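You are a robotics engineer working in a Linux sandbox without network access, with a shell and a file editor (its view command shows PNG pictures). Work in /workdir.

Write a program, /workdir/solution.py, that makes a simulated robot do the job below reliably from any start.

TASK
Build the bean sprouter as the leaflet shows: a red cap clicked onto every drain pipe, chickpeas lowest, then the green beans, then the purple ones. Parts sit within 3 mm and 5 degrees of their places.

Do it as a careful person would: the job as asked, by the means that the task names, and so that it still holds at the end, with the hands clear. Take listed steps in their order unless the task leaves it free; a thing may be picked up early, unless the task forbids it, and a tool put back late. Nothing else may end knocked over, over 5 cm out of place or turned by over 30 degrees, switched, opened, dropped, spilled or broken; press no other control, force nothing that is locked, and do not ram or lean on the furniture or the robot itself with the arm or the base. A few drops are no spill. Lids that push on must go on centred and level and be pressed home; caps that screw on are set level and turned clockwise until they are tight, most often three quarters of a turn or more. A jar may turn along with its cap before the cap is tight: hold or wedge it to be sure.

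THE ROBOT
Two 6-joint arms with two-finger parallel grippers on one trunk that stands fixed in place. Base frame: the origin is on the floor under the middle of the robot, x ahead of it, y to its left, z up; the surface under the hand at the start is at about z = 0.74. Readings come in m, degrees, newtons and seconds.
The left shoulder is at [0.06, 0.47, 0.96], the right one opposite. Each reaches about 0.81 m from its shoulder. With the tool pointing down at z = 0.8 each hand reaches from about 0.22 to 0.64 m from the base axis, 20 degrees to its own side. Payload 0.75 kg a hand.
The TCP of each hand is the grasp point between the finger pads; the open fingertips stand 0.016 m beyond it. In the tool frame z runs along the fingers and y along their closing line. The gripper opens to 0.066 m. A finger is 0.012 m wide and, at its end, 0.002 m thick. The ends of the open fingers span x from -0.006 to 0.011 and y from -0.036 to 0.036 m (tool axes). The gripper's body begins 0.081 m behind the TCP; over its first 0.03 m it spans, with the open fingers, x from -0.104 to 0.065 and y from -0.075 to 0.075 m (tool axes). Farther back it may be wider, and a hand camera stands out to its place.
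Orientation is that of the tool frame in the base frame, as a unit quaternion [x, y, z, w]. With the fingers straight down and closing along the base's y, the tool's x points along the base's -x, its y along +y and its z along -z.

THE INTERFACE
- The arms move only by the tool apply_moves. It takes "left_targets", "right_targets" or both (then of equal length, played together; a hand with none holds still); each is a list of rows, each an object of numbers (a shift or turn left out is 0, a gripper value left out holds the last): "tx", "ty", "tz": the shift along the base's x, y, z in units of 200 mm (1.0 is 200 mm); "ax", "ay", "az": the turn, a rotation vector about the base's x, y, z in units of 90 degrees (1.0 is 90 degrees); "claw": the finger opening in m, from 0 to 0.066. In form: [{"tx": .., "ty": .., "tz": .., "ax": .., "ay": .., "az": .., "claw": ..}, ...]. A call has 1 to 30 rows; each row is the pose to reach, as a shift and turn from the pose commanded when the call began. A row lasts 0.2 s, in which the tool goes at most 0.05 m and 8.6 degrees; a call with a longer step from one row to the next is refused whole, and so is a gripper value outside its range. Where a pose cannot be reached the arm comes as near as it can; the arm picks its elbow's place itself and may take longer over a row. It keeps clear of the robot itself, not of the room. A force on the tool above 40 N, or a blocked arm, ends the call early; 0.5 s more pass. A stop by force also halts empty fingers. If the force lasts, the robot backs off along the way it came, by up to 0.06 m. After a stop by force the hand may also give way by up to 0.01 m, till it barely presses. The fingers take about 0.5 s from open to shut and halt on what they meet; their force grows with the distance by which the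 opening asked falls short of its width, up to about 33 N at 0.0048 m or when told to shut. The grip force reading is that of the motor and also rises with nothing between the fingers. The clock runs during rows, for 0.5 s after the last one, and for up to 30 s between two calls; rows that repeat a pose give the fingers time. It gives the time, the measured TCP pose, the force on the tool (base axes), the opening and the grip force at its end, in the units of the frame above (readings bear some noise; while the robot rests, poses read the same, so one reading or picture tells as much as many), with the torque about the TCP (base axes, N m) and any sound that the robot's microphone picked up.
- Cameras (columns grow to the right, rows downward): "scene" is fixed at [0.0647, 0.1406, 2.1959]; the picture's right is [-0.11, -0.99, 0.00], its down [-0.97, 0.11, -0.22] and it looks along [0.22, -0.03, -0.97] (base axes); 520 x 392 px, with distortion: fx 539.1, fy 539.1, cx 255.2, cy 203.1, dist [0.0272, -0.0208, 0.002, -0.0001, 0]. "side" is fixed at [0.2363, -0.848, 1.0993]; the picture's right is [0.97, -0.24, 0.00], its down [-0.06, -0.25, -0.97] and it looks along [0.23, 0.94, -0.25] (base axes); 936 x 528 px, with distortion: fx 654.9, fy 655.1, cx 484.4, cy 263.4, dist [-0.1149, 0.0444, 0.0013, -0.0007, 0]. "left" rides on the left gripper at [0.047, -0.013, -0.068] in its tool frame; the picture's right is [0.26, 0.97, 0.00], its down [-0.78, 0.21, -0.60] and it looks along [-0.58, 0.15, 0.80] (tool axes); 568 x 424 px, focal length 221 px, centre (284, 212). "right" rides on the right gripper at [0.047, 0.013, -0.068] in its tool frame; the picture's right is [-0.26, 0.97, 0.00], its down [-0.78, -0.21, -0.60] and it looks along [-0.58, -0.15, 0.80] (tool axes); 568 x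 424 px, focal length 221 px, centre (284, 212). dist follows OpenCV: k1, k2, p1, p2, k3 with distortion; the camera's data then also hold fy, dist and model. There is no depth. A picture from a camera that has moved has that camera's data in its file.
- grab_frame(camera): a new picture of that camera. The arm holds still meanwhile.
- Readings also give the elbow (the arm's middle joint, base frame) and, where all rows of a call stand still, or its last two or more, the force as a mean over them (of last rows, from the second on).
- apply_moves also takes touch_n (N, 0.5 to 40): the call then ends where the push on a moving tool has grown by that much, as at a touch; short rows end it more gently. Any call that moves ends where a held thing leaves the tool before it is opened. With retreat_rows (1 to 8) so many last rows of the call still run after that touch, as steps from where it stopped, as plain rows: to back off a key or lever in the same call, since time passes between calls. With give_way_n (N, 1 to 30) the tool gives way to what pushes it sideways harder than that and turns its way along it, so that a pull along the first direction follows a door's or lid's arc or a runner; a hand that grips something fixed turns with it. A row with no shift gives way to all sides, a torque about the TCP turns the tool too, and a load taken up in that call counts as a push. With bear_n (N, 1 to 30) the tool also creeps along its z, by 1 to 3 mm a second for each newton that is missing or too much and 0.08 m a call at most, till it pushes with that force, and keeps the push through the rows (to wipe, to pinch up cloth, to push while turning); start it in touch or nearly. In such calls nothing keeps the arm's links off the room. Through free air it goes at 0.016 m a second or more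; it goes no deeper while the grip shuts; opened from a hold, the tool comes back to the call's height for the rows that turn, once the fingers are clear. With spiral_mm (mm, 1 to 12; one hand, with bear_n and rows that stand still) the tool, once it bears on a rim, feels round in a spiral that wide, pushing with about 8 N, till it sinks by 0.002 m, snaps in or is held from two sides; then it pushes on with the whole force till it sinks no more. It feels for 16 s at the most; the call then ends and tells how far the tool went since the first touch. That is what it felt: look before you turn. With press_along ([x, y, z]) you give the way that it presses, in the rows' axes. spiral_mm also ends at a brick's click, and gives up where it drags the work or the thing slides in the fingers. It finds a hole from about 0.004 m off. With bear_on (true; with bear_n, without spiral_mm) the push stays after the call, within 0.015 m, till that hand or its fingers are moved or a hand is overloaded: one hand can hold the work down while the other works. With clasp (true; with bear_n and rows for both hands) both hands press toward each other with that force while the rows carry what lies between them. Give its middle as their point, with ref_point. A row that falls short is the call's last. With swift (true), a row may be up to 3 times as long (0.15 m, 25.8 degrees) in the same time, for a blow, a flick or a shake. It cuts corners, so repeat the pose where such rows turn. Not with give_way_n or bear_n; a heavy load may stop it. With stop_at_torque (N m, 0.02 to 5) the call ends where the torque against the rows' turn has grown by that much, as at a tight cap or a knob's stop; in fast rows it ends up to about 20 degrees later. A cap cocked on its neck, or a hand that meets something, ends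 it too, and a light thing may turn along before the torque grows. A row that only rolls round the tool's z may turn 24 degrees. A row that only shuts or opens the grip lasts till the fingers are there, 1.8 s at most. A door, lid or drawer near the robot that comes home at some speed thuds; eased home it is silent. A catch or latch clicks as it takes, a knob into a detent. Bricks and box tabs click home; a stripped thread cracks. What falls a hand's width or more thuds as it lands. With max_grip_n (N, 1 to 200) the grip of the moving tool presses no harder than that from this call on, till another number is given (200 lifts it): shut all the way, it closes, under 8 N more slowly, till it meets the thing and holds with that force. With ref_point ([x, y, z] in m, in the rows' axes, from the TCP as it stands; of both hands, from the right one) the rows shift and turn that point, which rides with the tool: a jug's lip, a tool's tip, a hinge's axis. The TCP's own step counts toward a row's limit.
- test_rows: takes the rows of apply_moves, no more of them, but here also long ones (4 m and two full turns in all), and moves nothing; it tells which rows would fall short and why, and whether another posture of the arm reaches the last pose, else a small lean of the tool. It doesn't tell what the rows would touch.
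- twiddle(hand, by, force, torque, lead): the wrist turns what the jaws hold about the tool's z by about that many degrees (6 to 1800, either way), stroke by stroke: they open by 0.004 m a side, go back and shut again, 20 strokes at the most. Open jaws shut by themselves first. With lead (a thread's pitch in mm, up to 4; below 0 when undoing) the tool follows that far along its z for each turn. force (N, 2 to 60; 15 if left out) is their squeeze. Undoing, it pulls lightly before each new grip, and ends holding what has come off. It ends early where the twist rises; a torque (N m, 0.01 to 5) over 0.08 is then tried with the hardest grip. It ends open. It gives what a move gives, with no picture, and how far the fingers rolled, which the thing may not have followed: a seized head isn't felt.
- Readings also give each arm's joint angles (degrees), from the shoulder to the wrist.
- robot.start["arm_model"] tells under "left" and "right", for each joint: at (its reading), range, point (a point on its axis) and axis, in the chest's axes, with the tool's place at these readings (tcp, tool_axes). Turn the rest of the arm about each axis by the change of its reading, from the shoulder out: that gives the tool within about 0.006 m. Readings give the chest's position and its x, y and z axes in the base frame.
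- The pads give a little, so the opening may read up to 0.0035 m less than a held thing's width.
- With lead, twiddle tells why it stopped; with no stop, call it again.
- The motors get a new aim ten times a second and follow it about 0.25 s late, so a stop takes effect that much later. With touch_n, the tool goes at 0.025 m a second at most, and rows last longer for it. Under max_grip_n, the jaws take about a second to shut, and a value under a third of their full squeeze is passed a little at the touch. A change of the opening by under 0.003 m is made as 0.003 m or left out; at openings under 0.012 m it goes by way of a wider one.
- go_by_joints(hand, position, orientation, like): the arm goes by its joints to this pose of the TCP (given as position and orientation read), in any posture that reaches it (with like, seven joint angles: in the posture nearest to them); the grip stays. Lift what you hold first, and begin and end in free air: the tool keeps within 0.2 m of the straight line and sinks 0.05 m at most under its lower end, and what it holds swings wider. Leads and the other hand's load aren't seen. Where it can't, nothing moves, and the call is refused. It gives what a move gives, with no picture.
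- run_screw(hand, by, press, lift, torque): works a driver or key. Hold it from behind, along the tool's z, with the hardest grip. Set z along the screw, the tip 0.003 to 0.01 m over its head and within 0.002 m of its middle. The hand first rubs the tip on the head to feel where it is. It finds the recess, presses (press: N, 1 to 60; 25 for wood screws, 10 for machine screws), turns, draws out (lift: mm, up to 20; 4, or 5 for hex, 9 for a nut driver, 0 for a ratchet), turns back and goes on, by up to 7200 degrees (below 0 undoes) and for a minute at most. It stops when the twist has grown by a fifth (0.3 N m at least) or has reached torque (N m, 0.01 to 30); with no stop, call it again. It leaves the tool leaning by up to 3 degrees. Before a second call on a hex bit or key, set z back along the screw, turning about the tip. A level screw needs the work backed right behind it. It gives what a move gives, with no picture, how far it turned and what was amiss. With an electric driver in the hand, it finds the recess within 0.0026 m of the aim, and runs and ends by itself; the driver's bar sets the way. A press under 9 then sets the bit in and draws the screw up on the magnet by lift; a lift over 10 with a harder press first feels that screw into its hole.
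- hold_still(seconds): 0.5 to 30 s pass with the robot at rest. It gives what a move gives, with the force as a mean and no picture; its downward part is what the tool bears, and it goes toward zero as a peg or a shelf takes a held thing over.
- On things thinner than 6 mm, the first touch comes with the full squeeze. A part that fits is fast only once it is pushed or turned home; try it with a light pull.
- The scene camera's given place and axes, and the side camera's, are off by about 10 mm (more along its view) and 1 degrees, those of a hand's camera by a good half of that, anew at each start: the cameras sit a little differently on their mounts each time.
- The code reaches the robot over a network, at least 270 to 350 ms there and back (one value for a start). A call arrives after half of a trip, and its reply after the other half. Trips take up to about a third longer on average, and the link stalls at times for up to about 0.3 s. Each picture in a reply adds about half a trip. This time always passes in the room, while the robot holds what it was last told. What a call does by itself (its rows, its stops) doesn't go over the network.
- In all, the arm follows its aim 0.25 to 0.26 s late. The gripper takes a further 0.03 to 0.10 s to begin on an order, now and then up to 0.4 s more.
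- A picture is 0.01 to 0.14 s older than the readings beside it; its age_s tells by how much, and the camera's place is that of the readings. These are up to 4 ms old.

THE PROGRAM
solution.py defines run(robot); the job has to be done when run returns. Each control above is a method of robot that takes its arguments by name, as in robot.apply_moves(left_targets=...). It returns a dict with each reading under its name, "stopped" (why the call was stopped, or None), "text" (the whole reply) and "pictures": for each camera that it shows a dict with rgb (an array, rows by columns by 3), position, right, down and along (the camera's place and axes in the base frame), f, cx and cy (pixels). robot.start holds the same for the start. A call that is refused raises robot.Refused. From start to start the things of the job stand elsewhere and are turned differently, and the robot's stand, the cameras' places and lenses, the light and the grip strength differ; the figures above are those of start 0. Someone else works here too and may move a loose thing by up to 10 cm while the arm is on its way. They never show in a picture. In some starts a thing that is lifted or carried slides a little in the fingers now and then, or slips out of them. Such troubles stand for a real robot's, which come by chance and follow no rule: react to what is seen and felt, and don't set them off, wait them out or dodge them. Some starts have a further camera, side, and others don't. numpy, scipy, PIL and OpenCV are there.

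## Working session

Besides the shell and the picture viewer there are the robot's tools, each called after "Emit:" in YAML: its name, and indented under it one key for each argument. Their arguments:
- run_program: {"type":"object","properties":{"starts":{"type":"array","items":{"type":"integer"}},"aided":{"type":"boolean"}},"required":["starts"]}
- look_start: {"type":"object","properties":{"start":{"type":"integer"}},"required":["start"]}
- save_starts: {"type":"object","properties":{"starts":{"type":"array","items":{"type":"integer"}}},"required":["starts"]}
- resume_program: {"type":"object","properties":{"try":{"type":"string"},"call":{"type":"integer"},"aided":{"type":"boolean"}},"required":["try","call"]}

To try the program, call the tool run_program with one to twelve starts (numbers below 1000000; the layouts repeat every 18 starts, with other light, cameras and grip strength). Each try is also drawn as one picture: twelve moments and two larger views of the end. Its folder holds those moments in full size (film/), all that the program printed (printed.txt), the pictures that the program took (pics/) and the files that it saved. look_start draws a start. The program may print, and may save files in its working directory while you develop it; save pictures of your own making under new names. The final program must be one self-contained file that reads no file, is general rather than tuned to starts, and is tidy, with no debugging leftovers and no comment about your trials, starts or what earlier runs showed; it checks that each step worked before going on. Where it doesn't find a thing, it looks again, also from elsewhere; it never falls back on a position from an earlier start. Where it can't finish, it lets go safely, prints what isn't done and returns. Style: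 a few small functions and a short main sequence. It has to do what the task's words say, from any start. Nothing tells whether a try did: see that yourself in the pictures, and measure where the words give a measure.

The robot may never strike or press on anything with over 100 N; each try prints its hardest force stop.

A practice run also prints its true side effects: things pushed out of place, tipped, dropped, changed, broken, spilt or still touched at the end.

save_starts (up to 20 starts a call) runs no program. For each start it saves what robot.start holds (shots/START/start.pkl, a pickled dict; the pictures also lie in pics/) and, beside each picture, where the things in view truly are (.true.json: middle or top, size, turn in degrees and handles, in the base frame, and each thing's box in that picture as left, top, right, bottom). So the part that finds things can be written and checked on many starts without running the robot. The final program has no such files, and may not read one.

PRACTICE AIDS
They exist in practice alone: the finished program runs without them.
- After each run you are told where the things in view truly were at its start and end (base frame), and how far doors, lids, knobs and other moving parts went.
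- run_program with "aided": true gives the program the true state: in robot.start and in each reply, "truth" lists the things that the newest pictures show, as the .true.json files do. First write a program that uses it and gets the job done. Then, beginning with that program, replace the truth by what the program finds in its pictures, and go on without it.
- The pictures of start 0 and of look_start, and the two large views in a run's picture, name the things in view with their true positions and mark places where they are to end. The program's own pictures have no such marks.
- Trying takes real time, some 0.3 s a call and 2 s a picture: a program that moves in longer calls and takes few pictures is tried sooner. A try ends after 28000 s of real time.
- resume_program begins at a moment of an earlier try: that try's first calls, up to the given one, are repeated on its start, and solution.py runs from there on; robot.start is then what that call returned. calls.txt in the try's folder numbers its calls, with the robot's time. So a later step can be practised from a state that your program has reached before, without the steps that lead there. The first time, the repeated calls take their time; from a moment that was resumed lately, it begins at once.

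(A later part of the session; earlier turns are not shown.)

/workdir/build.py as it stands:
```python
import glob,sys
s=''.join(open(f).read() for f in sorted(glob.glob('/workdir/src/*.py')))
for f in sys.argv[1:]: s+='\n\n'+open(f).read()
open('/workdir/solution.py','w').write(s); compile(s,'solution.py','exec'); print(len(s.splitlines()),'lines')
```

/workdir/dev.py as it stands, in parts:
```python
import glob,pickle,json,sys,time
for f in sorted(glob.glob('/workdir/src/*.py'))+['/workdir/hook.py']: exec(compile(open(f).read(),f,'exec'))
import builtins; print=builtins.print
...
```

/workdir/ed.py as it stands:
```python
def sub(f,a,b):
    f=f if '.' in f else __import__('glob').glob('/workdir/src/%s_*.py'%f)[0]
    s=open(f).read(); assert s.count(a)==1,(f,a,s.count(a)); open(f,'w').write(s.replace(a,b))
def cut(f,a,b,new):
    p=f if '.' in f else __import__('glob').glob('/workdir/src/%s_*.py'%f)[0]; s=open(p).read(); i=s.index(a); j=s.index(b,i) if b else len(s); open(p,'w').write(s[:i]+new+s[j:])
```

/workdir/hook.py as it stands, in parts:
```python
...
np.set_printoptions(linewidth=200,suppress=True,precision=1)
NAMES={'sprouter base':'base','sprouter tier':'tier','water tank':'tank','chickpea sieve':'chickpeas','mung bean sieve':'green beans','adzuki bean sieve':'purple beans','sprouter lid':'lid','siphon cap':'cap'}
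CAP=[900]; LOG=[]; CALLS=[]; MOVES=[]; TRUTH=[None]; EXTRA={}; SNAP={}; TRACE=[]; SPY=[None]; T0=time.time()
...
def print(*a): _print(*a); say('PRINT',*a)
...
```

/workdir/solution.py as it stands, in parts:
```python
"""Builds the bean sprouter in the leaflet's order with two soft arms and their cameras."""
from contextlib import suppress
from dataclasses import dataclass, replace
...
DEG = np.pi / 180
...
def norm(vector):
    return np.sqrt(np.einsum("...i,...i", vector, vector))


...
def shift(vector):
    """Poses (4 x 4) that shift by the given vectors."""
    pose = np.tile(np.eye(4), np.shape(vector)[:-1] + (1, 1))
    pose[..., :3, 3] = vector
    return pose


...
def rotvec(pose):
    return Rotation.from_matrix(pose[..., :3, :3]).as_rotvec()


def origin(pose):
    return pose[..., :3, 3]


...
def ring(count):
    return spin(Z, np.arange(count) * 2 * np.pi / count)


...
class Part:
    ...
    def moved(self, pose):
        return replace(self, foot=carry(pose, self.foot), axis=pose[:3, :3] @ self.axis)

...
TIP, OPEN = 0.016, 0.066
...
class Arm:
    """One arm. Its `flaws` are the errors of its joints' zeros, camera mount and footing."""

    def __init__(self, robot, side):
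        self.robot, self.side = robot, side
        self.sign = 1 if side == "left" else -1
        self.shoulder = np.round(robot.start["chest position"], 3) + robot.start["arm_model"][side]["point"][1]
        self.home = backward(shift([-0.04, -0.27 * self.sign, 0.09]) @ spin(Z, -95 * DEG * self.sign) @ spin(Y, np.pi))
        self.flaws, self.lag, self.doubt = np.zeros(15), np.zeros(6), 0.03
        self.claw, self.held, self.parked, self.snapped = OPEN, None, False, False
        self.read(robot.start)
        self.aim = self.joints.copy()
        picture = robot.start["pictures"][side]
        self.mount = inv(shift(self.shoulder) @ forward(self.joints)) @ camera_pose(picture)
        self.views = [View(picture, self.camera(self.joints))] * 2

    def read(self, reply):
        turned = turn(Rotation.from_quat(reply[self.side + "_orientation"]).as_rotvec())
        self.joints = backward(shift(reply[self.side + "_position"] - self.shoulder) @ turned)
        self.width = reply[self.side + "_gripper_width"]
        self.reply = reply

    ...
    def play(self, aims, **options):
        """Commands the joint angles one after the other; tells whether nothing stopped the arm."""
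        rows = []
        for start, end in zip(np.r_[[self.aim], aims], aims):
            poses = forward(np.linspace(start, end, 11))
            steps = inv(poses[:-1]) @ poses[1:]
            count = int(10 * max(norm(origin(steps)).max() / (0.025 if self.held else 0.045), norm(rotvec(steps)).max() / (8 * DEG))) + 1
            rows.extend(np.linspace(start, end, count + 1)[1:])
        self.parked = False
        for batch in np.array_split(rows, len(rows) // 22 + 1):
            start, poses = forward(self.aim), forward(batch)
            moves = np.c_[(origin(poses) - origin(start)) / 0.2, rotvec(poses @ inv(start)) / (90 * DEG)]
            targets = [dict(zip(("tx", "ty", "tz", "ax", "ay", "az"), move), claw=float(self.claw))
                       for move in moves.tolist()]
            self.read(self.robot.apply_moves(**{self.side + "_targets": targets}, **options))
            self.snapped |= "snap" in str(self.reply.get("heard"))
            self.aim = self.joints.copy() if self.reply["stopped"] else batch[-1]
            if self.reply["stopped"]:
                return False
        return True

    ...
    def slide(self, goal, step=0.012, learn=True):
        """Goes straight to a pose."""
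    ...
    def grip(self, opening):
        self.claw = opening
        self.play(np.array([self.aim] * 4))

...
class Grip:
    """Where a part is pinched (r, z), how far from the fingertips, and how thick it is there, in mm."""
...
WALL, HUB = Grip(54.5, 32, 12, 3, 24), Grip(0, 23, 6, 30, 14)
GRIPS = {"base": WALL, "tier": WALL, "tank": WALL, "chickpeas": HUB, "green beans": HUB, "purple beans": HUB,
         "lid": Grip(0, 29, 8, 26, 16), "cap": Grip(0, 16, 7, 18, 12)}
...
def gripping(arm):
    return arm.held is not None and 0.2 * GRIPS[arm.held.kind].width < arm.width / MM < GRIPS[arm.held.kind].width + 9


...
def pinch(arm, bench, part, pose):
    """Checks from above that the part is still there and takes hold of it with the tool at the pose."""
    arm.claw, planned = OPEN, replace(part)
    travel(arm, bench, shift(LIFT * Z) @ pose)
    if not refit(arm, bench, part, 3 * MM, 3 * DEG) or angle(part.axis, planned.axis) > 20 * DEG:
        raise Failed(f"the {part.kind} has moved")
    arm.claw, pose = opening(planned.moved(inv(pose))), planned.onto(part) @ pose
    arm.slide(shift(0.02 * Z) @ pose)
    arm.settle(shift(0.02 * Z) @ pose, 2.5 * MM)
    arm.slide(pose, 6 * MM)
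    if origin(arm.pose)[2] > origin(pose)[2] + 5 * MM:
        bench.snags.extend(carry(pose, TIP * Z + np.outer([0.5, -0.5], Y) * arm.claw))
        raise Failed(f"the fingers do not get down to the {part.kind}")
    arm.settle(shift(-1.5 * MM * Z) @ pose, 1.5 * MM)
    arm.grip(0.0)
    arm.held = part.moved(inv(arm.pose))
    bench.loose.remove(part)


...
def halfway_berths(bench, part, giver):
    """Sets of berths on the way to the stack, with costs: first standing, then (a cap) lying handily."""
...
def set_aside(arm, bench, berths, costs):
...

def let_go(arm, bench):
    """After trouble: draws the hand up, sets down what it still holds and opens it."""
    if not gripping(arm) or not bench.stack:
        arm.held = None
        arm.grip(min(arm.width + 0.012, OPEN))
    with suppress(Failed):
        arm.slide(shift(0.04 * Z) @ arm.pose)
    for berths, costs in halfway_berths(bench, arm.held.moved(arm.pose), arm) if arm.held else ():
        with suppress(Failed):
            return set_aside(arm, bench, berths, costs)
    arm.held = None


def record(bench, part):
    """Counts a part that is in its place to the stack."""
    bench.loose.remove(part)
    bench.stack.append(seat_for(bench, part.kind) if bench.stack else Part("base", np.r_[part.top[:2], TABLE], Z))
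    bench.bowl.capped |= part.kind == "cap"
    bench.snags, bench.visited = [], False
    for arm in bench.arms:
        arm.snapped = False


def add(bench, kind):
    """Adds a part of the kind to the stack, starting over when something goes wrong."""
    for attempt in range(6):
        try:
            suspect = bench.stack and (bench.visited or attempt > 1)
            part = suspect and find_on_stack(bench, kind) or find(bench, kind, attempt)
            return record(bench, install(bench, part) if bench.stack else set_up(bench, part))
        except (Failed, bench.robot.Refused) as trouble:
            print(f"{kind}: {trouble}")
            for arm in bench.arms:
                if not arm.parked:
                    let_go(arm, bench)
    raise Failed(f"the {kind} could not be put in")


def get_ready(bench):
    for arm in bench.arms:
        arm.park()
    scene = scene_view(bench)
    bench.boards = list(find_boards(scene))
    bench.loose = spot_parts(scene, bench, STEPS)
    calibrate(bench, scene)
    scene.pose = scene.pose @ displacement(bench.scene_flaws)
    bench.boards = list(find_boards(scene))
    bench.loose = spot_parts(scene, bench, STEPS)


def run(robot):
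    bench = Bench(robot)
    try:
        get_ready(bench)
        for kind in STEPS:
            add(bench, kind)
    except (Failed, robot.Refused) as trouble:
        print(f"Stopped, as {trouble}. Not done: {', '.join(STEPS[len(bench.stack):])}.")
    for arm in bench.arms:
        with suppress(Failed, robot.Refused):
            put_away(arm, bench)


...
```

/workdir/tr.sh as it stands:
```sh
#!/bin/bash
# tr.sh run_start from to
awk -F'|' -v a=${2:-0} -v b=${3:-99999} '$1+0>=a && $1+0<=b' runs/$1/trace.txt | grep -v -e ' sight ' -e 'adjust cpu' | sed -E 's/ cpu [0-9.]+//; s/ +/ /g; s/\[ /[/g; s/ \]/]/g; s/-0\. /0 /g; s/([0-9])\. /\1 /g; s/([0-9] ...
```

```bash
cd /workdir && cat src/b_view.py src/c_cap.py src/d_survey.py
```

```text
# ---------------------------------------------------------------- pictures

GOOD, FAIR = 0.45, 0.35


def camera_pose(picture):
    pose = shift(picture["position"])
    pose[:3, :3] = Rotation.from_matrix(np.c_[picture["right"], picture["down"], picture["along"]]).as_matrix()
    return pose


class View:
    """A picture with its camera's pose; `free` marks what the fingers do not cover."""

    def __init__(self, picture, pose, joints=None):
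        rgb = picture["rgb"]
        self.pose, self.joints = pose, joints
        self.focal = np.array([picture["f"], picture.get("fy", picture["f"])])
        self.centre = np.array([picture["cx"], picture["cy"]])
        if "dist" in picture:
            lens = np.r_[np.c_[np.diag(self.focal), self.centre], [Z]]
            rgb = cv2.undistort(rgb, lens, np.array(picture["dist"], float))
        self.rgb = rgb.astype(np.float32)
        smooth = cv2.GaussianBlur(self.rgb, (0, 0), 1.0)
        bright = smooth.max(2)
        dark = (bright < 0.33 * np.percentile(bright, 95)) & (np.ptp(smooth, axis=2) < 0.4 * bright + 8)
        dark = ndimage.binary_opening(np.pad(dark, 3, mode="edge"), iterations=2)[3:-3, 3:-3]
        labels, _ = ndimage.label(dark)
        fingers = dark & np.isin(labels, labels[-1])
        self.free = ~ndimage.binary_dilation(fingers, iterations=3, border_value=1)

    @property
    def eye(self):
        return origin(self.pose)

    def pixels(self, local):
        return local[..., :2] / np.maximum(local[..., 2:], 1e-3) * self.focal + self.centre

    def project(self, points):
        return self.pixels((points - self.eye) @ self.pose[:3, :3])

    def on_level(self, pixel, z):
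        """Where the ray through a pixel meets the level z."""
        ray = self.pose[:3, :3] @ np.r_[(pixel - self.centre) / self.focal, 1]
        return self.eye + ray * (z - self.eye[2]) / ray[2]

    def balanced(self):
        """Takes the colour cast off the picture, going by its pale patches."""
        bright = self.rgb.max(2)
        pale = (np.ptp(self.rgb, axis=2) < 0.25 * bright) & (bright > 120) & (bright < 250)
        white = np.median(self.rgb[pale], 0) if pale.any() else np.ones(3)
        self.rgb = self.rgb * np.float32(white[1] / white)
        return self

    def sees(self, pixels):
        return sample(self.free.astype(np.float32), pixels) > 0.99


def sample(image, pixels):
    pixels = np.clip(pixels, -9, 9999).astype(np.float32)
    return cv2.remap(image, pixels[..., 0], pixels[..., 1], cv2.INTER_LINEAR)


def edge_strips(view, pixels, normals, offsets, blur):
    """How sharply the colour changes across each circle, at offsets along its normals."""
    count = len(pixels[0])
    across = pixels[..., None, :] + offsets[:, None] * normals[..., None, :]
    across = across.reshape(-1, len(offsets), 2)
    seen = view.sees(across).reshape(-1, count, len(offsets))
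    colour = sample(cv2.GaussianBlur(view.rgb, (0, 0), blur), across).reshape(seen.shape + (3,))
    slope = np.gradient(colour, offsets, axis=2) * seen[..., None]
    slope = ndimage.uniform_filter1d(slope, 5, axis=1, mode="wrap")
    return (norm(slope) * seen).reshape(-1, len(offsets)), seen.reshape(-1, len(offsets))


def fit_round(view, guess, spread, held=None):
    """Fits a part's circles to the picture; spread is the guess's doubt (across, along, lean)."""
    rng = np.random.default_rng(0)
    sigma = np.array([spread[0], spread[0], spread[1], spread[2], spread[2]])
    frame = swing(Z, guess.axis)[:3, :3]
    pivot = guess.shape.circles[0][1] * MM

    def posed(change):
        axis = turn(frame[:, :2] @ change[3:])[:3, :3] @ guess.axis
        return replace(guess, foot=guess.foot + frame @ change[:3] + (guess.axis - axis) * pivot, axis=axis)

    def linearised(change):
        part = posed(change)
        points, along = part.outline(180)
        pixels = view.project(points)
        normals = unit(view.project(points + 1e-4 * along) - pixels)[..., ::-1] * [1, -1]
        shifts = [view.project(posed(change + 1e-5 * step).outline(180)[0]) - pixels for step in np.eye(5)]
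        slopes = np.stack([(shift * normals).sum(-1).ravel() * 1e5 for shift in shifts], 1)
        shown = ~part.hides(points, view.eye) & view.sees(pixels)
        if held is not None:
            shown &= ~held.hides(points, view.eye)
        return pixels, normals, slopes, shown.ravel()

    change, search = np.zeros(5), sigma.copy()
    while True:
        pixels, normals, slopes, shown = linearised(change)
        if shown.sum() < 40:
            return replace(guess, quality=0.0)
        reach = max(np.median(norm(slopes[shown] * search)), 1.0)
        blur = max(reach / 8, 0.7)
        offsets = np.linspace(-3 * reach - 5, 3 * reach + 5, 121)
        strips, seen = edge_strips(view, pixels, normals, offsets, blur)
        strips = strips * blur / (strips * blur + guess.shape.contrast)
        width = (4 * blur + 2) / (offsets[1] - offsets[0])
        strips = (strips - ndimage.gaussian_filter1d(strips, width, axis=1)) * seen
        rows = np.flatnonzero(shown)[::3]
        tries = rng.normal(size=(4000, 5)) * search
        for shrink in 0.4 * 0.7 ** np.arange(6):
            columns = np.interp(tries @ slopes[rows].T, offsets, np.arange(121)).round().astype(int)
            score = strips[rows, columns].mean(1) - 0.002 * (((change + tries) / sigma) ** 2).sum(1)
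            best = tries[np.argsort(-score)[:30]]
            tries = np.r_[best, np.repeat(best, 25, 0) + rng.normal(size=(750, 5)) * search * shrink]
        change = change + best[0]
        if reach < 3:
            break
        search = np.minimum(search, 0.3 * reach / np.sqrt((slopes[shown] ** 2).mean(0)))
    offsets = np.linspace(-2, 2, 17)
    for _ in range(3):
        pixels, normals, slopes, shown = linearised(change)
        strips, _ = edge_strips(view, pixels, normals, offsets, 0.6)
        peak, strength = offsets[strips.argmax(1)], strips.max(1)
        weight = shown * (abs(peak) < 2) * strength / (strength + guess.shape.contrast)
        pull = weight / (1 + (peak / 0.8) ** 2) / 10
        system = (slopes.T * pull) @ slopes + np.diag(sigma ** -2)
        change = change + np.linalg.solve(system, slopes.T @ (pull * peak) - change / sigma ** 2)
    quality = (weight * (abs(peak) <= 1)).sum() / max(shown.sum(), 150)
    return replace(posed(change), quality=quality)


def top_view(view, grid, level):
    """The picture laid flat on a level, and where it shows anything."""
    pixels = view.project(grid + level * Z)
    return sample(view.rgb, pixels), view.sees(pixels)


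def flat_grid(low, high, step):
    xs, ys = np.meshgrid(np.arange(low[0], high[0], step), np.arange(low[1], high[1], step), indexing="ij")
    return np.stack([xs, ys, 0 * xs], -1)


def ring_scores(view, shape, grid, level, blur=1.3):
    """For each place of the grid, how well the shape's circles fit the edges around it."""
    step = norm(grid[0, 1] - grid[0, 0]) / MM
    offsets = np.arange(-int(70 / step), int(70 / step) + 1) * step
    around = offsets[:, None] + 1j * offsets
    scores = []
    for r, z in shape.circles:
        image, seen = top_view(view, grid, level + z * MM)
        dx, dy = np.gradient(cv2.GaussianBlur(image, (0, 0), blur), axis=(0, 1))
        edges = ((dx + 1j * dy) ** 2).sum(-1) * ndimage.binary_erosion(seen, iterations=2)
        kernel = np.exp(-((abs(around) - r) / (blur * step)) ** 2 - 2j * np.angle(around))
        edges /= abs(edges) + (shape.contrast / 2 / blur) ** 2
        scores.append(fftconvolve(edges, kernel, "same").real / abs(kernel).sum())
    return np.mean(scores, 0)


def tint_scores(view, grid, level, radius, tint):
    """For each place of the grid, how near the colour around it is to a tint."""
    size = 2 * int(0.75 * radius / norm(grid[0, 1] - grid[0, 0])) + 1
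    logs = np.log(top_view(view, grid, level)[0] + 5)
    return np.exp(-(norm(cv2.blur(logs[..., ::2] - logs[..., 1:2], (size, size)) - tint) / 0.28) ** 2)


def part_scores(view, shape, grid, level):
    scores = ring_scores(view, shape, grid, level).clip(0)
    for r, z, tint in shape.tints:
        scores *= tint_scores(view, grid, level + z * MM, r * MM, tint)
    if shape.rough:
        corners = cv2.cornerMinEigenVal(np.log(top_view(view, grid, level + 10 * MM)[0][..., 1] + 5), 3)
        scores *= cv2.blur(np.minimum(np.sqrt(abs(corners)) / 0.02, 1), (27, 27))
    return scores


def peaks(scores, count, apart):
    """The places of the highest scores that lie apart."""
    rows, columns = np.nonzero(scores == ndimage.maximum_filter(scores, apart))
    best = np.argsort(-scores[rows, columns])[:count]
    return rows[best], columns[best]


def find_round(view, guess, within, lean):
    """Looks for a round part that stands within some distance of the guess."""
    grid = flat_grid(guess.foot - within - 0.07, guess.foot + within + 0.07, 2 * MM)
    scores = part_scores(view, guess.shape, grid, guess.foot[2])
    scores[norm((grid - guess.foot)[..., :2]) > within] = -1
    fits = [fit_round(view, replace(guess, foot=spot + guess.foot * Z), (5 * MM, 8 * MM, lean))
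            for spot in grid[peaks(scores, 3, 7)]]
    return max(fits, key=lambda fit: fit.quality)


# ---------------------------------------------------------------- caps in a picture

def redness(rgb):
    return rgb @ np.float32([1, -2.2, 1.2])


def red_spots(view, level):
    """The pixels at the middle of the compact red patches that are about as large as a cap."""
    smooth = cv2.GaussianBlur(view.rgb, (0, 0), 0.7)
    red = redness(smooth)
    labels, _ = ndimage.label((red > 0.2 * smooth[..., 0]) & (red > 20))
    spots = []
    for label, box in enumerate(ndimage.find_objects(labels), 1):
        patch = ndimage.binary_fill_holes(labels[box] == label)
        pixels = np.argwhere(patch)[:, ::-1] + [box[1].start, box[0].start]
        pixel = pixels.mean(0)
        size = (view.on_level(pixel, level) - view.eye) @ view.pose[:3, 2] / MM / view.focal[0]
        r, g, b = np.median(smooth[box][patch], 0)
        compact = np.mean(norm(pixels - pixel) ** 2) < 0.3 * len(pixels)
        if size > 0 and 150 < len(pixels) * size ** 2 < 1100 and compact and g - b > -0.12 * (r - g):
            spots.append(pixel)
    return spots


def cap_edge(view, middle):
    """Points on the outline of the cap around a place."""
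    size = view.focal[0] * MM / ((middle - view.eye) @ view.pose[:3, 2])
    steps = np.arange(3 * size, 22 * size, 0.25)
    rays = view.project(middle) + ring(90)[:, None, :2, 0] * steps[:, None]
    red = sample(redness(cv2.GaussianBlur(view.rgb, (0, 0), 0.6)), rays)
    fall = -ndimage.gaussian_filter1d(red, 2, axis=1, order=1)
    inside = np.cumsum(red < 0.2 * np.median(red[:, :8]), axis=1) < 8
    later = np.maximum.accumulate((red * inside)[:, ::-1], axis=1)[:, ::-1]
    edge = rays[np.arange(90), (fall * inside * (later <= red + 5)).argmax(1)]
    return edge[(edge > 1).all(1) & (edge < np.array(view.rgb.shape[1::-1]) - 2).all(1)]


def beyond_hull(points, edge):
    """How far the edge points lie outside the points' convex hull."""
    points = points.reshape(-1, 2)
    hull = points[cv2.convexHull(points.astype(np.float32), returnPoints=False)[:, 0]]
    normals = unit(np.roll(hull, -1, 0) - hull)[:, ::-1] * [1, -1]
    return ((edge[:, None] - hull) * normals).sum(-1).max(1)


def fit_cap(view, edge, guess, spread):
    """Fits a cap's outline to edge points; spread is the guess's doubt (3 shifts, 2 turns in its frame).
    Seen from an end, the glossy wall mirrors the table, so the end's own outline counts as well."""
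    facing = unit(view.eye - guess.middle) @ guess.axis
    outlines = [slice(3)] + [slice(1, 3) if facing > 0 else slice(1)] * int(abs(facing) > np.cos(30 * DEG))

    def posed(change):
        axis = (guess.frame @ turn(np.r_[change[3:], 0]))[:3, 2]
        return replace(guess, foot=guess.middle + change[:3] - axis * norm(guess.top - guess.middle), axis=axis)

    def misfit(values):
        circles = view.project(posed(values[:5] * spread).outline(32)[0])
        offs = np.array([beyond_hull(circles[some], edge) for some in outlines]) + 0.3 + 0.2 * values[5]
        off = offs[abs(offs).argmin(0), np.arange(len(edge))]
        return np.r_[1.5 * off / (1 + (off / 0.7) ** 2) ** 0.375, values]

    fit = least_squares(misfit, np.zeros(6), max_nfev=25)
    cap = posed(fit.x[:5] * spread)
    return replace(cap, quality=float(np.mean(abs(fit.fun[:-6]) < 0.8)) - 0.01 * (fit.x ** 2).sum()), fit.cost


def hole_misfit(view, cap):
    """How badly the darkness of the end that faces the camera agrees with its being the mouth."""
    facing = unit(view.eye - cap.middle) @ cap.axis
    end = cap.top if facing > 0 else cap.foot
    red = cv2.GaussianBlur(view.rgb[..., 0], (0, 0), 1.0)
    around = view.project(end + (cap.frame @ ring(12))[:, :3, 0] * 5.7 * MM)
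    dark = 1 - sample(red, view.project(end)[None, None]).item() / np.median(sample(red, around[None]))
    return np.clip(abs(facing) * 4 - 1, 0, 1) * np.clip((dark - 0.25) * np.sign(facing) * 8, -1, 1)


def resting_caps(view, pixel, edge, level):
    """The ways in which a cap seen at a pixel may rest on a level, each with its misfit."""
    axes = [Z, -Z] + list(ring(8)[:, :3, 0])
    for axis in axes:
        middle = view.on_level(pixel, level + (12 if axis[2] else 9) * MM)
        spread = np.r_[8 * MM, 8 * MM, 0.5 * MM, 0.3 * DEG if axis[2] else 40 * DEG, 0.3 * DEG]
        cap, misfit = fit_cap(view, edge, Part("cap", middle - axis * 12 * MM, axis), spread)
        yield misfit + 12 * hole_misfit(view, cap), cap


def find_cap(view, near, within, levels):
    """The cap that rests on one of the levels nearest to a place, or None."""
    spots = [view.on_level(pixel, near[2]) for pixel in red_spots(view, near[2])]
    for spot in sorted(spots, key=lambda spot: norm(spot - near)):
        edge = cap_edge(view, spot)
        if norm(spot - near) < within and len(edge) > 45:
            ways = [way for level in levels for way in resting_caps(view, edge.mean(0), edge, level)]
            cap = min(ways, key=lambda way: way[0])[1]
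            if cap.quality > GOOD:
                return cap
    return None


# ---------------------------------------------------------------- the table as a whole

AREA = flat_grid((0.18, -0.68), (0.78, 0.68), 2.5 * MM)
BOARD_HALF = np.array([0.1675, 0.145])


def find_boards(view):
    """The poses of the two rectangles of a board's size that cover the most wood."""
    turns = spin(Z, np.arange(-30, 30.1, 1.5) * DEG)
    grids = [carry(shift(0.48 * X) @ pose, flat_grid((-0.4, -0.7), (0.4, 0.7), 2.5 * MM)) for pose in turns]
    wood = np.array([(tint_scores(view, grid, BOARD, 0, WOOD) - 0.6).clip(-0.1, 0.1) for grid in grids])
    wood = ndimage.uniform_filter(wood, np.r_[1, np.round(BOARD_HALF / (1.25 * MM)).astype(int) | 1])
    for _ in range(2):
        way, row, column = np.unravel_index(wood.argmax(), wood.shape)
        yield shift(grids[way][row, column]) @ turns[way]
        wood -= [norm(grid - grids[way][row, column]) < 0.25 for grid in grids]


def spot_parts(view, bench, kinds):
    """The parts of the given kinds that a picture of the whole table shows beside the stack."""
    parts, free = [], bench.likely(AREA) * ~bench.behind_stack(view, AREA)
    for kind, shape in list(SHAPES.items())[:-1]:
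        scores = free * part_scores(view, shape, AREA, BOARD) if kind in kinds else 0
        scores *= np.where(bench.over_boards(AREA) < 0, 0.6, 1) if kind == "base" else 1
        for _ in range(kinds.count(kind)):
            for other in parts:
                scores *= norm((AREA - other.foot)[..., :2]) > (shape.radius + other.shape.radius - 8) * MM
            spot = AREA[np.unravel_index(scores.argmax(), scores.shape)]
            if scores.max() > 0.05:
                parts.append(Part(kind, spot + bench.level(spot) * Z, Z, scores.max()))
    for pixel in red_spots(view, BOARD + 9 * MM) if "cap" in kinds else ():
        spot = view.on_level(pixel, BOARD + 9 * MM)
        if bench.likely(spot) > 0.3 and not bench.behind_stack(view, spot, 0):
            parts.append(Part("cap", spot + (bench.level(spot) - spot[2]) * Z, Z, bench.likely(spot)))
    return parts
```

```bash
cd /workdir && for r in 91 93 99; do grep -B2 'has moved' runs/025_start$r/trace.txt | grep -e refit | sed -E 's/ cpu.*//; s/ +/ /g' | cut -c1-170; done; for r in 90 91 92 93 94 95 96 97 98 99; do echo $r $(grep ' sway' runs/025_start$r/trace.txt | tail -4 | sed -E 's/.*sway//; s/ +/ /g' | tr -d '\n'); done; grep -h ' press' runs/025_*/trace.txt | awk '{print $3}' | sort | uniq -c; grep -h -e 'False' runs/025_start9[0-8]/trace.txt | grep -v down | cut -c1-130 | head
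```

```text
94|232 refit left False tier [553. 237. 776.] lean 0.4 q 0.60 err [ 17.7 -64.1 1.7] tilt 0 moved [0. 0. 0.] 
146|358 refit right True cap [ 411. -354. 749.] lean 89.9 q 1.00 err [-3. -0.2 0.1] tilt 89 moved [ 0.2 22.7 0.1] 
202|506 refit left False tier [458. 505. 770.] lean 11.3 q 0.64 err [ 45.9 -55.7 8.2] tilt 0 moved [0. 0. 0.] 
170|449 refit right False chickpeas [ 551. -254. 766.] lean 0.1 q 0.78 err [ 17.1 -31.1 0. ] tilt 0 moved [0. 0. 0.] 
90 [0.4 1.8] true [0. 1.] [-0.9 -1.6] true [-1. 0.] [0.8 1. ] true [0. 0.] [-0. 0.8] true [-1. -1.]
91 [ 1.9 -0.7] true [1. 0.] [-0.3 -0.6] true [0. 0.] [ 2.2 -0.6] true [1. 0.] [-0.5 -0. ] true [-2. 1.]
92 [ 1. -0.2] true [0. 0.] [-2.1 -0.3] true [-1. 0.] [ 2. -0.5] true [ 1. -1.] [-0.4 -0.1] true [-1. 0.]
93 [ 0.8 -0.8] true [ 0. -1.] [1.3 0.1] true [-1. 0.] [ 3.6 -1.8] true [ 1. -2.] [ 0.7 -0.5] true [-1. -1.]
94 [-0.8 -1.1] true [ 0. -1.] [-1.1 -3.2] true [ 0. -2.] [0.7 0.5] true [2. 1.] [-0. 0.1] true [1. 1.]
95 [0.6 1. ] true [1. 1.] [-0.7 -0.2] true [ 0. -1.] [-1. -0.6] true [ 0. -1.] [ 0.7 -0.4] true [ 1. -1.]
96 [-1.8 0.4] true [-2. 0.] [-0.1 0.9] true [0. 0.] [0. 0.2] true [ 0. -1.] [-0.2 -1. ] true [ 0. -2.]
97 [0. 0.5] true [0. 0.] [ 0.8 -1.1] true [0. 0.] [ 1.4 -0.8] true [ 0. -1.] [-0.3 1.2] true [0. 0.]
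98 [1.5 0.1] true [ 1. -1.] [-1.9 -1.3] true [-1. -1.] [ 0.9 -0.8] true [2. 0.] [2.9 2.7] true [2. 2.]
99 [-0.2 -0. ] true [-1. 0.] [0.2 0.6] true [-1. 0.] [0.2 0.3] true [-1. 0.] [0.2 0.3] true [-1. 0.]
     14 1
     19 2
      8 3
197|482   refit right False tier [332.  53. 801.] lean 0.0 q 0.00 err [-1.1  5.5  0. ] tilt 0 moved [0. 0. 0.] TRUE rel [0. 0. 0.]
94|232   refit left False tier [553. 237. 776.] lean 0.4 q 0.60 err [ 17.7 -64.1   1.7] tilt 0 moved [0. 0. 0.]  cpu 0.46
185|448   line tilt 1 False tier [325.  48. 802.] lean 0.5 q 0.42 err [-3.9  0.3  1.1] tilt 0 moved [ 0.8 -0.4  1.1] TRUE rel [ 0.
190|457   line tilt 3 False tier [325.  48. 802.] lean 0.2 q 0.41 err [-3.9  0.1  0.9] tilt 0 moved [0.2 0.2 0.9] TRUE rel [ 1.  1
202|506   refit left False tier [458. 505. 770.] lean 11.3 q 0.64 err [ 45.9 -55.7   8.2] tilt 0 moved [0. 0. 0.]  cpu 0.42
152|387    press 3 [ 0.8 -0.2 -0.6] [-0.1 -0.1 -0.1] False 16.60
198|504   refit left False tier [585. 362. 774.] lean 0.0 q 0.49 err [  -4.  -113.5    4. ] tilt 10 moved [0. 0. 0.]  cpu 1.88
200|510   refit left False tier [585. 362. 774.] lean 0.0 q 0.49 err [  -4.  -113.5    4. ] tilt 10 moved [0. 0. 0.]  cpu 1.57
207|528   refit left False tier [585. 362. 774.] lean 0.0 q 0.50 err [  -4.  -113.5    4. ] tilt 10 moved [0. 0. 0.]  cpu 1.52
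209|533   refit left False tier [585. 362. 774.] lean 0.0 q 0.50 err [  -4.  -113.5    4. ] tilt 10 moved [0. 0. 0.]  cpu 1.19
```

```bash
cd /workdir && grep -l '^152|387' runs/025_*/trace.txt; grep -l '^198|504' runs/025_*/trace.txt; r=$(grep -l '^152|387' runs/025_*/trace.txt | cut -d/ -f2); ./tr.sh $r 144 168 150; r=$(grep -l '^198|504' runs/025_*/trace.txt | cut -d/ -f2); ./tr.sh $r 190 222 150 | grep -v settle
```

```text
runs/025_start94/trace.txt
runs/025_start94/trace.txt
147 held cap [332 38 825] lean 1.2 q 0.66 err [2 -2.8 -2.4] tilt 6 shift [-0.1 0.1 0.1] [-1.2 0.4 0.1] w 16.60
147 stack moved [-0.3 -0.1 0]
147 line tilt 6 True tier [331 37 802] lean 0.0 q 0.55 err [0.1 -2.7 0.7] tilt 0 moved [-0.3 -0.1 0.7] TRUE rel [-1 1 36] tilt 6 est [0.6 0.9 32.9]
149 down [0.9 0 1.2] [-0.1 -0.2 0.1] False
152 press 3 [0.8 -0.2 -0.6] [-0.1 -0.1 -0.1] False 16.60
154 down [0.6 -1.5 3.7] [-0.3 -0.1 0.2] F [-1.3, 3.1, -0.5]
156 down [1.3 -1.5 1.6] [-0.1 -0.3 -0] F [1.0, -2.4, -0.1]
157 grip 26.54 26.60
158 release (([331.6, 35.5, 787.8]), ([0.5, -1.8, 8.8]), 'F', [1.0, -2.4, -0.1])
160 settle 1 [0.3 -0.9 -0.1] [0 0 0.3]
161 down [0.1 -0.9 -0.8] [0 0 -0.1] False
162 !! apply_moves None ['heard: snap']
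162 press 1 [-1 2 -3.2] [0.3 0.1 -0.1] True 0.00
163 DONE cap real 793
163 STEP chickpeas
168 refit right True chickpeas [551 -130 766] lean 0.6 q 0.81 err [0.2 -2.5 0.2] tilt 0 moved [1.4 3 0.2] 
168 plan chickpeas 1.05 right tilt 11
190 release (([329.6, 37.7, 784]), ([-0.3, 1.3, 5]), 'F', [-0.2, -0.1, -0.1])
192 refit right True chickpeas [330 38 797] lean 0.3 q 0.75 err [0.3 -1.8 0.1] tilt 0 moved [0.7 0.6 -1] TRUE rel [0 1 4] tilt 0
192 DONE chickpeas real 914
192 STEP tier
198 refit left False tier [585 362 774] lean 0.0 q 0.49 err [-4 -113.5 4] tilt 10 moved [0 0 0] 
200 refit left False tier [585 362 774] lean 0.0 q 0.49 err [-4 -113.5 4] tilt 10 moved [0 0 0] 
207 refit left False tier [585 362 774] lean 0.0 q 0.50 err [-4 -113.5 4] tilt 10 moved [0 0 0] 
209 refit left False tier [585 362 774] lean 0.0 q 0.50 err [-4 -113.5 4] tilt 10 moved [0 0 0] 
211 refit left True tier [591 469 772] lean 10.2 q 0.54 err [2.4 -6.9 2.5] tilt 10 moved [4 -9.8 10.8] 
211 plan tier 0.24 left tilt 10
213 refit left True tier [329 35 801] lean 0.5 q 0.47 err [-0.8 -4 0.2] tilt 0 moved [-0.8 -1.6 0.2] TRUE rel [0 0 0] tilt 0
213 stack moved [-0.6 -1.3 0]
213 sway [-0.5 -1.2] true [1 0]
215 refit left True tier [591 469 773] lean 10.2 q 0.59 err [2.3 -6.8 3] tilt 10 moved [-0.1 0.2 0.5] 
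218 grip 0.00 2.20
220 held tier [590 464 832] lean 10.2 q 0.56 err [1.3 -7.2 2.2] tilt 10 shift [5.2 0 -0.5] [-0.1 0 -0] w 2.20
```

```bash
cd /workdir && cat > /tmp/e.py <<'E'
exec(open('/workdir/ed.py').read())
import glob
for f in glob.glob('/workdir/src/*.py')+['/workdir/hook.py']:
    s=open(f).read()
    for a,b in(('chickpeas','chickpea sieve'),('green beans','green sieve'),('purple beans','purple sieve')):
        s=s.replace('"%s"'%a,'"%s"'%b).replace("'%s'"%a,"'%s'"%b)
    open(f,'w').write(s)
sub('a','''"""Builds the bean sprouter in the leaflet's order with two soft arms and their cameras."""
''','''"""Builds the bean sprouter in the leaflet's order.

The scene camera finds the parts roughly. Each arm then learns its own errors by looking at them from many sides,
and measures every part from close by: before it is taken, in the fingers, and once it is in its place.
Lying caps are first stood on their mouths. A cap counts as done when it is heard to click.
"""
''')
cut('h','GRIPS = {','SNUG =','''GRIPS = {"base": WALL, "tier": WALL, "tank": WALL, "lid": Grip(0, 29, 8, 26, 16), "cap": Grip(0, 16, 7, 18, 12),
         "chickpea sieve": HUB, "green sieve": HUB, "purple sieve": HUB}
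''')
sub('h','''    arm.held = part.moved(inv(arm.pose))
    bench.loose.remove(part)
''','''    arm.held, arm.source = part.moved(inv(arm.pose)), part.frame
    bench.loose.remove(part)
''')
sub('e','''        self.claw, self.held, self.parked, self.snapped = OPEN, None, False, False
''','''        self.claw, self.held, self.source = OPEN, None, None
        self.parked = self.snapped = False
''')
sub('e','''    """One arm. Its `flaws` are the errors of its joints' zeros, camera mount and footing."""
''','''    """One arm. Its `flaws` are the errors of its joints' zeros, camera mount and footing.
    `held` is the part in its fingers, in the tool's frame, and `source` is where that part was taken from."""
''')
sub('e','''            count = int(10 * max(norm(origin(steps)).max() / (0.025 if self.held else 0.045), norm(rotvec(steps)).max() / (8 * DEG))) + 1
''','''            stride = 0.025 if self.held else 0.045
            count = int(10 * max(norm(origin(steps)).max() / stride, norm(rotvec(steps)).max() / (8 * DEG))) + 1
''')
cut('i','def let_go(','def record','''def put_down(arm, bench):
    """Sets the held part on a free spot, or else back where it came from."""
    with suppress(Failed):
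        for berths, costs in halfway_berths(bench, arm.held.moved(arm.pose), arm):
            with suppress(Failed):
                return set_aside(arm, bench, berths, costs)
    return set_aside(arm, bench, arm.source @ ring(36), 0)


def let_go(arm, bench):
    """After trouble: draws the hand up, sets down what it still holds and opens it."""
    if not gripping(arm) or not bench.stack:
        arm.held = None
        arm.grip(min(arm.width + 0.012, OPEN))
    with suppress(Failed):
        arm.slide(shift(0.04 * Z) @ arm.pose)
    with suppress(Failed):
        if arm.held:
            put_down(arm, bench)
    arm.held = None


''')
sub('i','''        except (Failed, bench.robot.Refused) as trouble:
            print(f"{kind}: {trouble}")
''','''        except (Failed, ValueError, bench.robot.Refused) as trouble:
            print(f"Trouble with the {kind}: {trouble}.")
''')
sub('i','''    except (Failed, robot.Refused) as trouble:
        print(f"Stopped''','''    except (Failed, ValueError, robot.Refused) as trouble:
        print(f"Stopped''')
sub('i','''def get_ready(bench):
''','''def get_ready(bench):
    """Surveys the table, calibrates the arms and the scene camera, and places what was seen anew."""
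''')
E
python3 /tmp/e.py && python3 build.py && awk 'length>120{print FILENAME": "FNR": "length}' src/*.py; python3 - <<'E'
import ast,re,collections
s=open('/workdir/solution.py').read(); t=ast.parse(s)
names=collections.Counter(re.findall(r'[A-Za-z_]\w*',re.sub(r'""".*?"""','',s,flags=re.S)))
defs=[n.name for n in ast.walk(t) if isinstance(n,(ast.FunctionDef,ast.ClassDef))]+[x.id for n in t.body if isinstance(n,ast.Assign) for x in ast.walk(n.targets[0]) if isinstance(x,ast.Name)]+[a.asname or a.name for n in t.body if isinstance(n,(ast.Import,ast.ImportFrom)) for a in n.names]
print('unused',[d for d in defs if names[d]<2])
for f in ast.walk(t):
    if isinstance(f,ast.FunctionDef):
        st={x.id for x in ast.walk(f) if isinstance(x,ast.Name) and isinstance(x.ctx,ast.Store)}|{a.arg for a in f.args.args}; ld={x.id for x in ast.walk(f) if isinstance(x,ast.Name) and isinstance(x.ctx,ast.Load)}
        if st-ld-{'_'}: print(f.name,st-ld-{'_'})
print(sorted([(f.end_lineno-f.lineno+1,f.name) for f in ast.walk(t) if isinstance(f,ast.FunctionDef)])[-8:])
print([f.name for f in ast.walk(t) if isinstance(f,ast.FunctionDef) and not ast.get_docstring(f) and f.end_lineno-f.lineno>3])
E
```

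```text
1540 lines
src/a_head.py: 77: 124
src/e_arm.py: 162: 121
src/f_plan.py: 108: 122
unused ['run']
[(17, 'pinch'), (17, 'spot_parts'), (19, 'fit_cap'), (20, 'adjust'), (21, 'play'), (22, 'install'), (26, 'viewpoint'), (57, 'fit_round')]
['part_scores', 'put_away', 'scene_view', 'seated', 'set_aside', 'run', '__init__', 'linearised', 'misfit', '__init__', 'read', 'look', '__init__', 'misfit']
```

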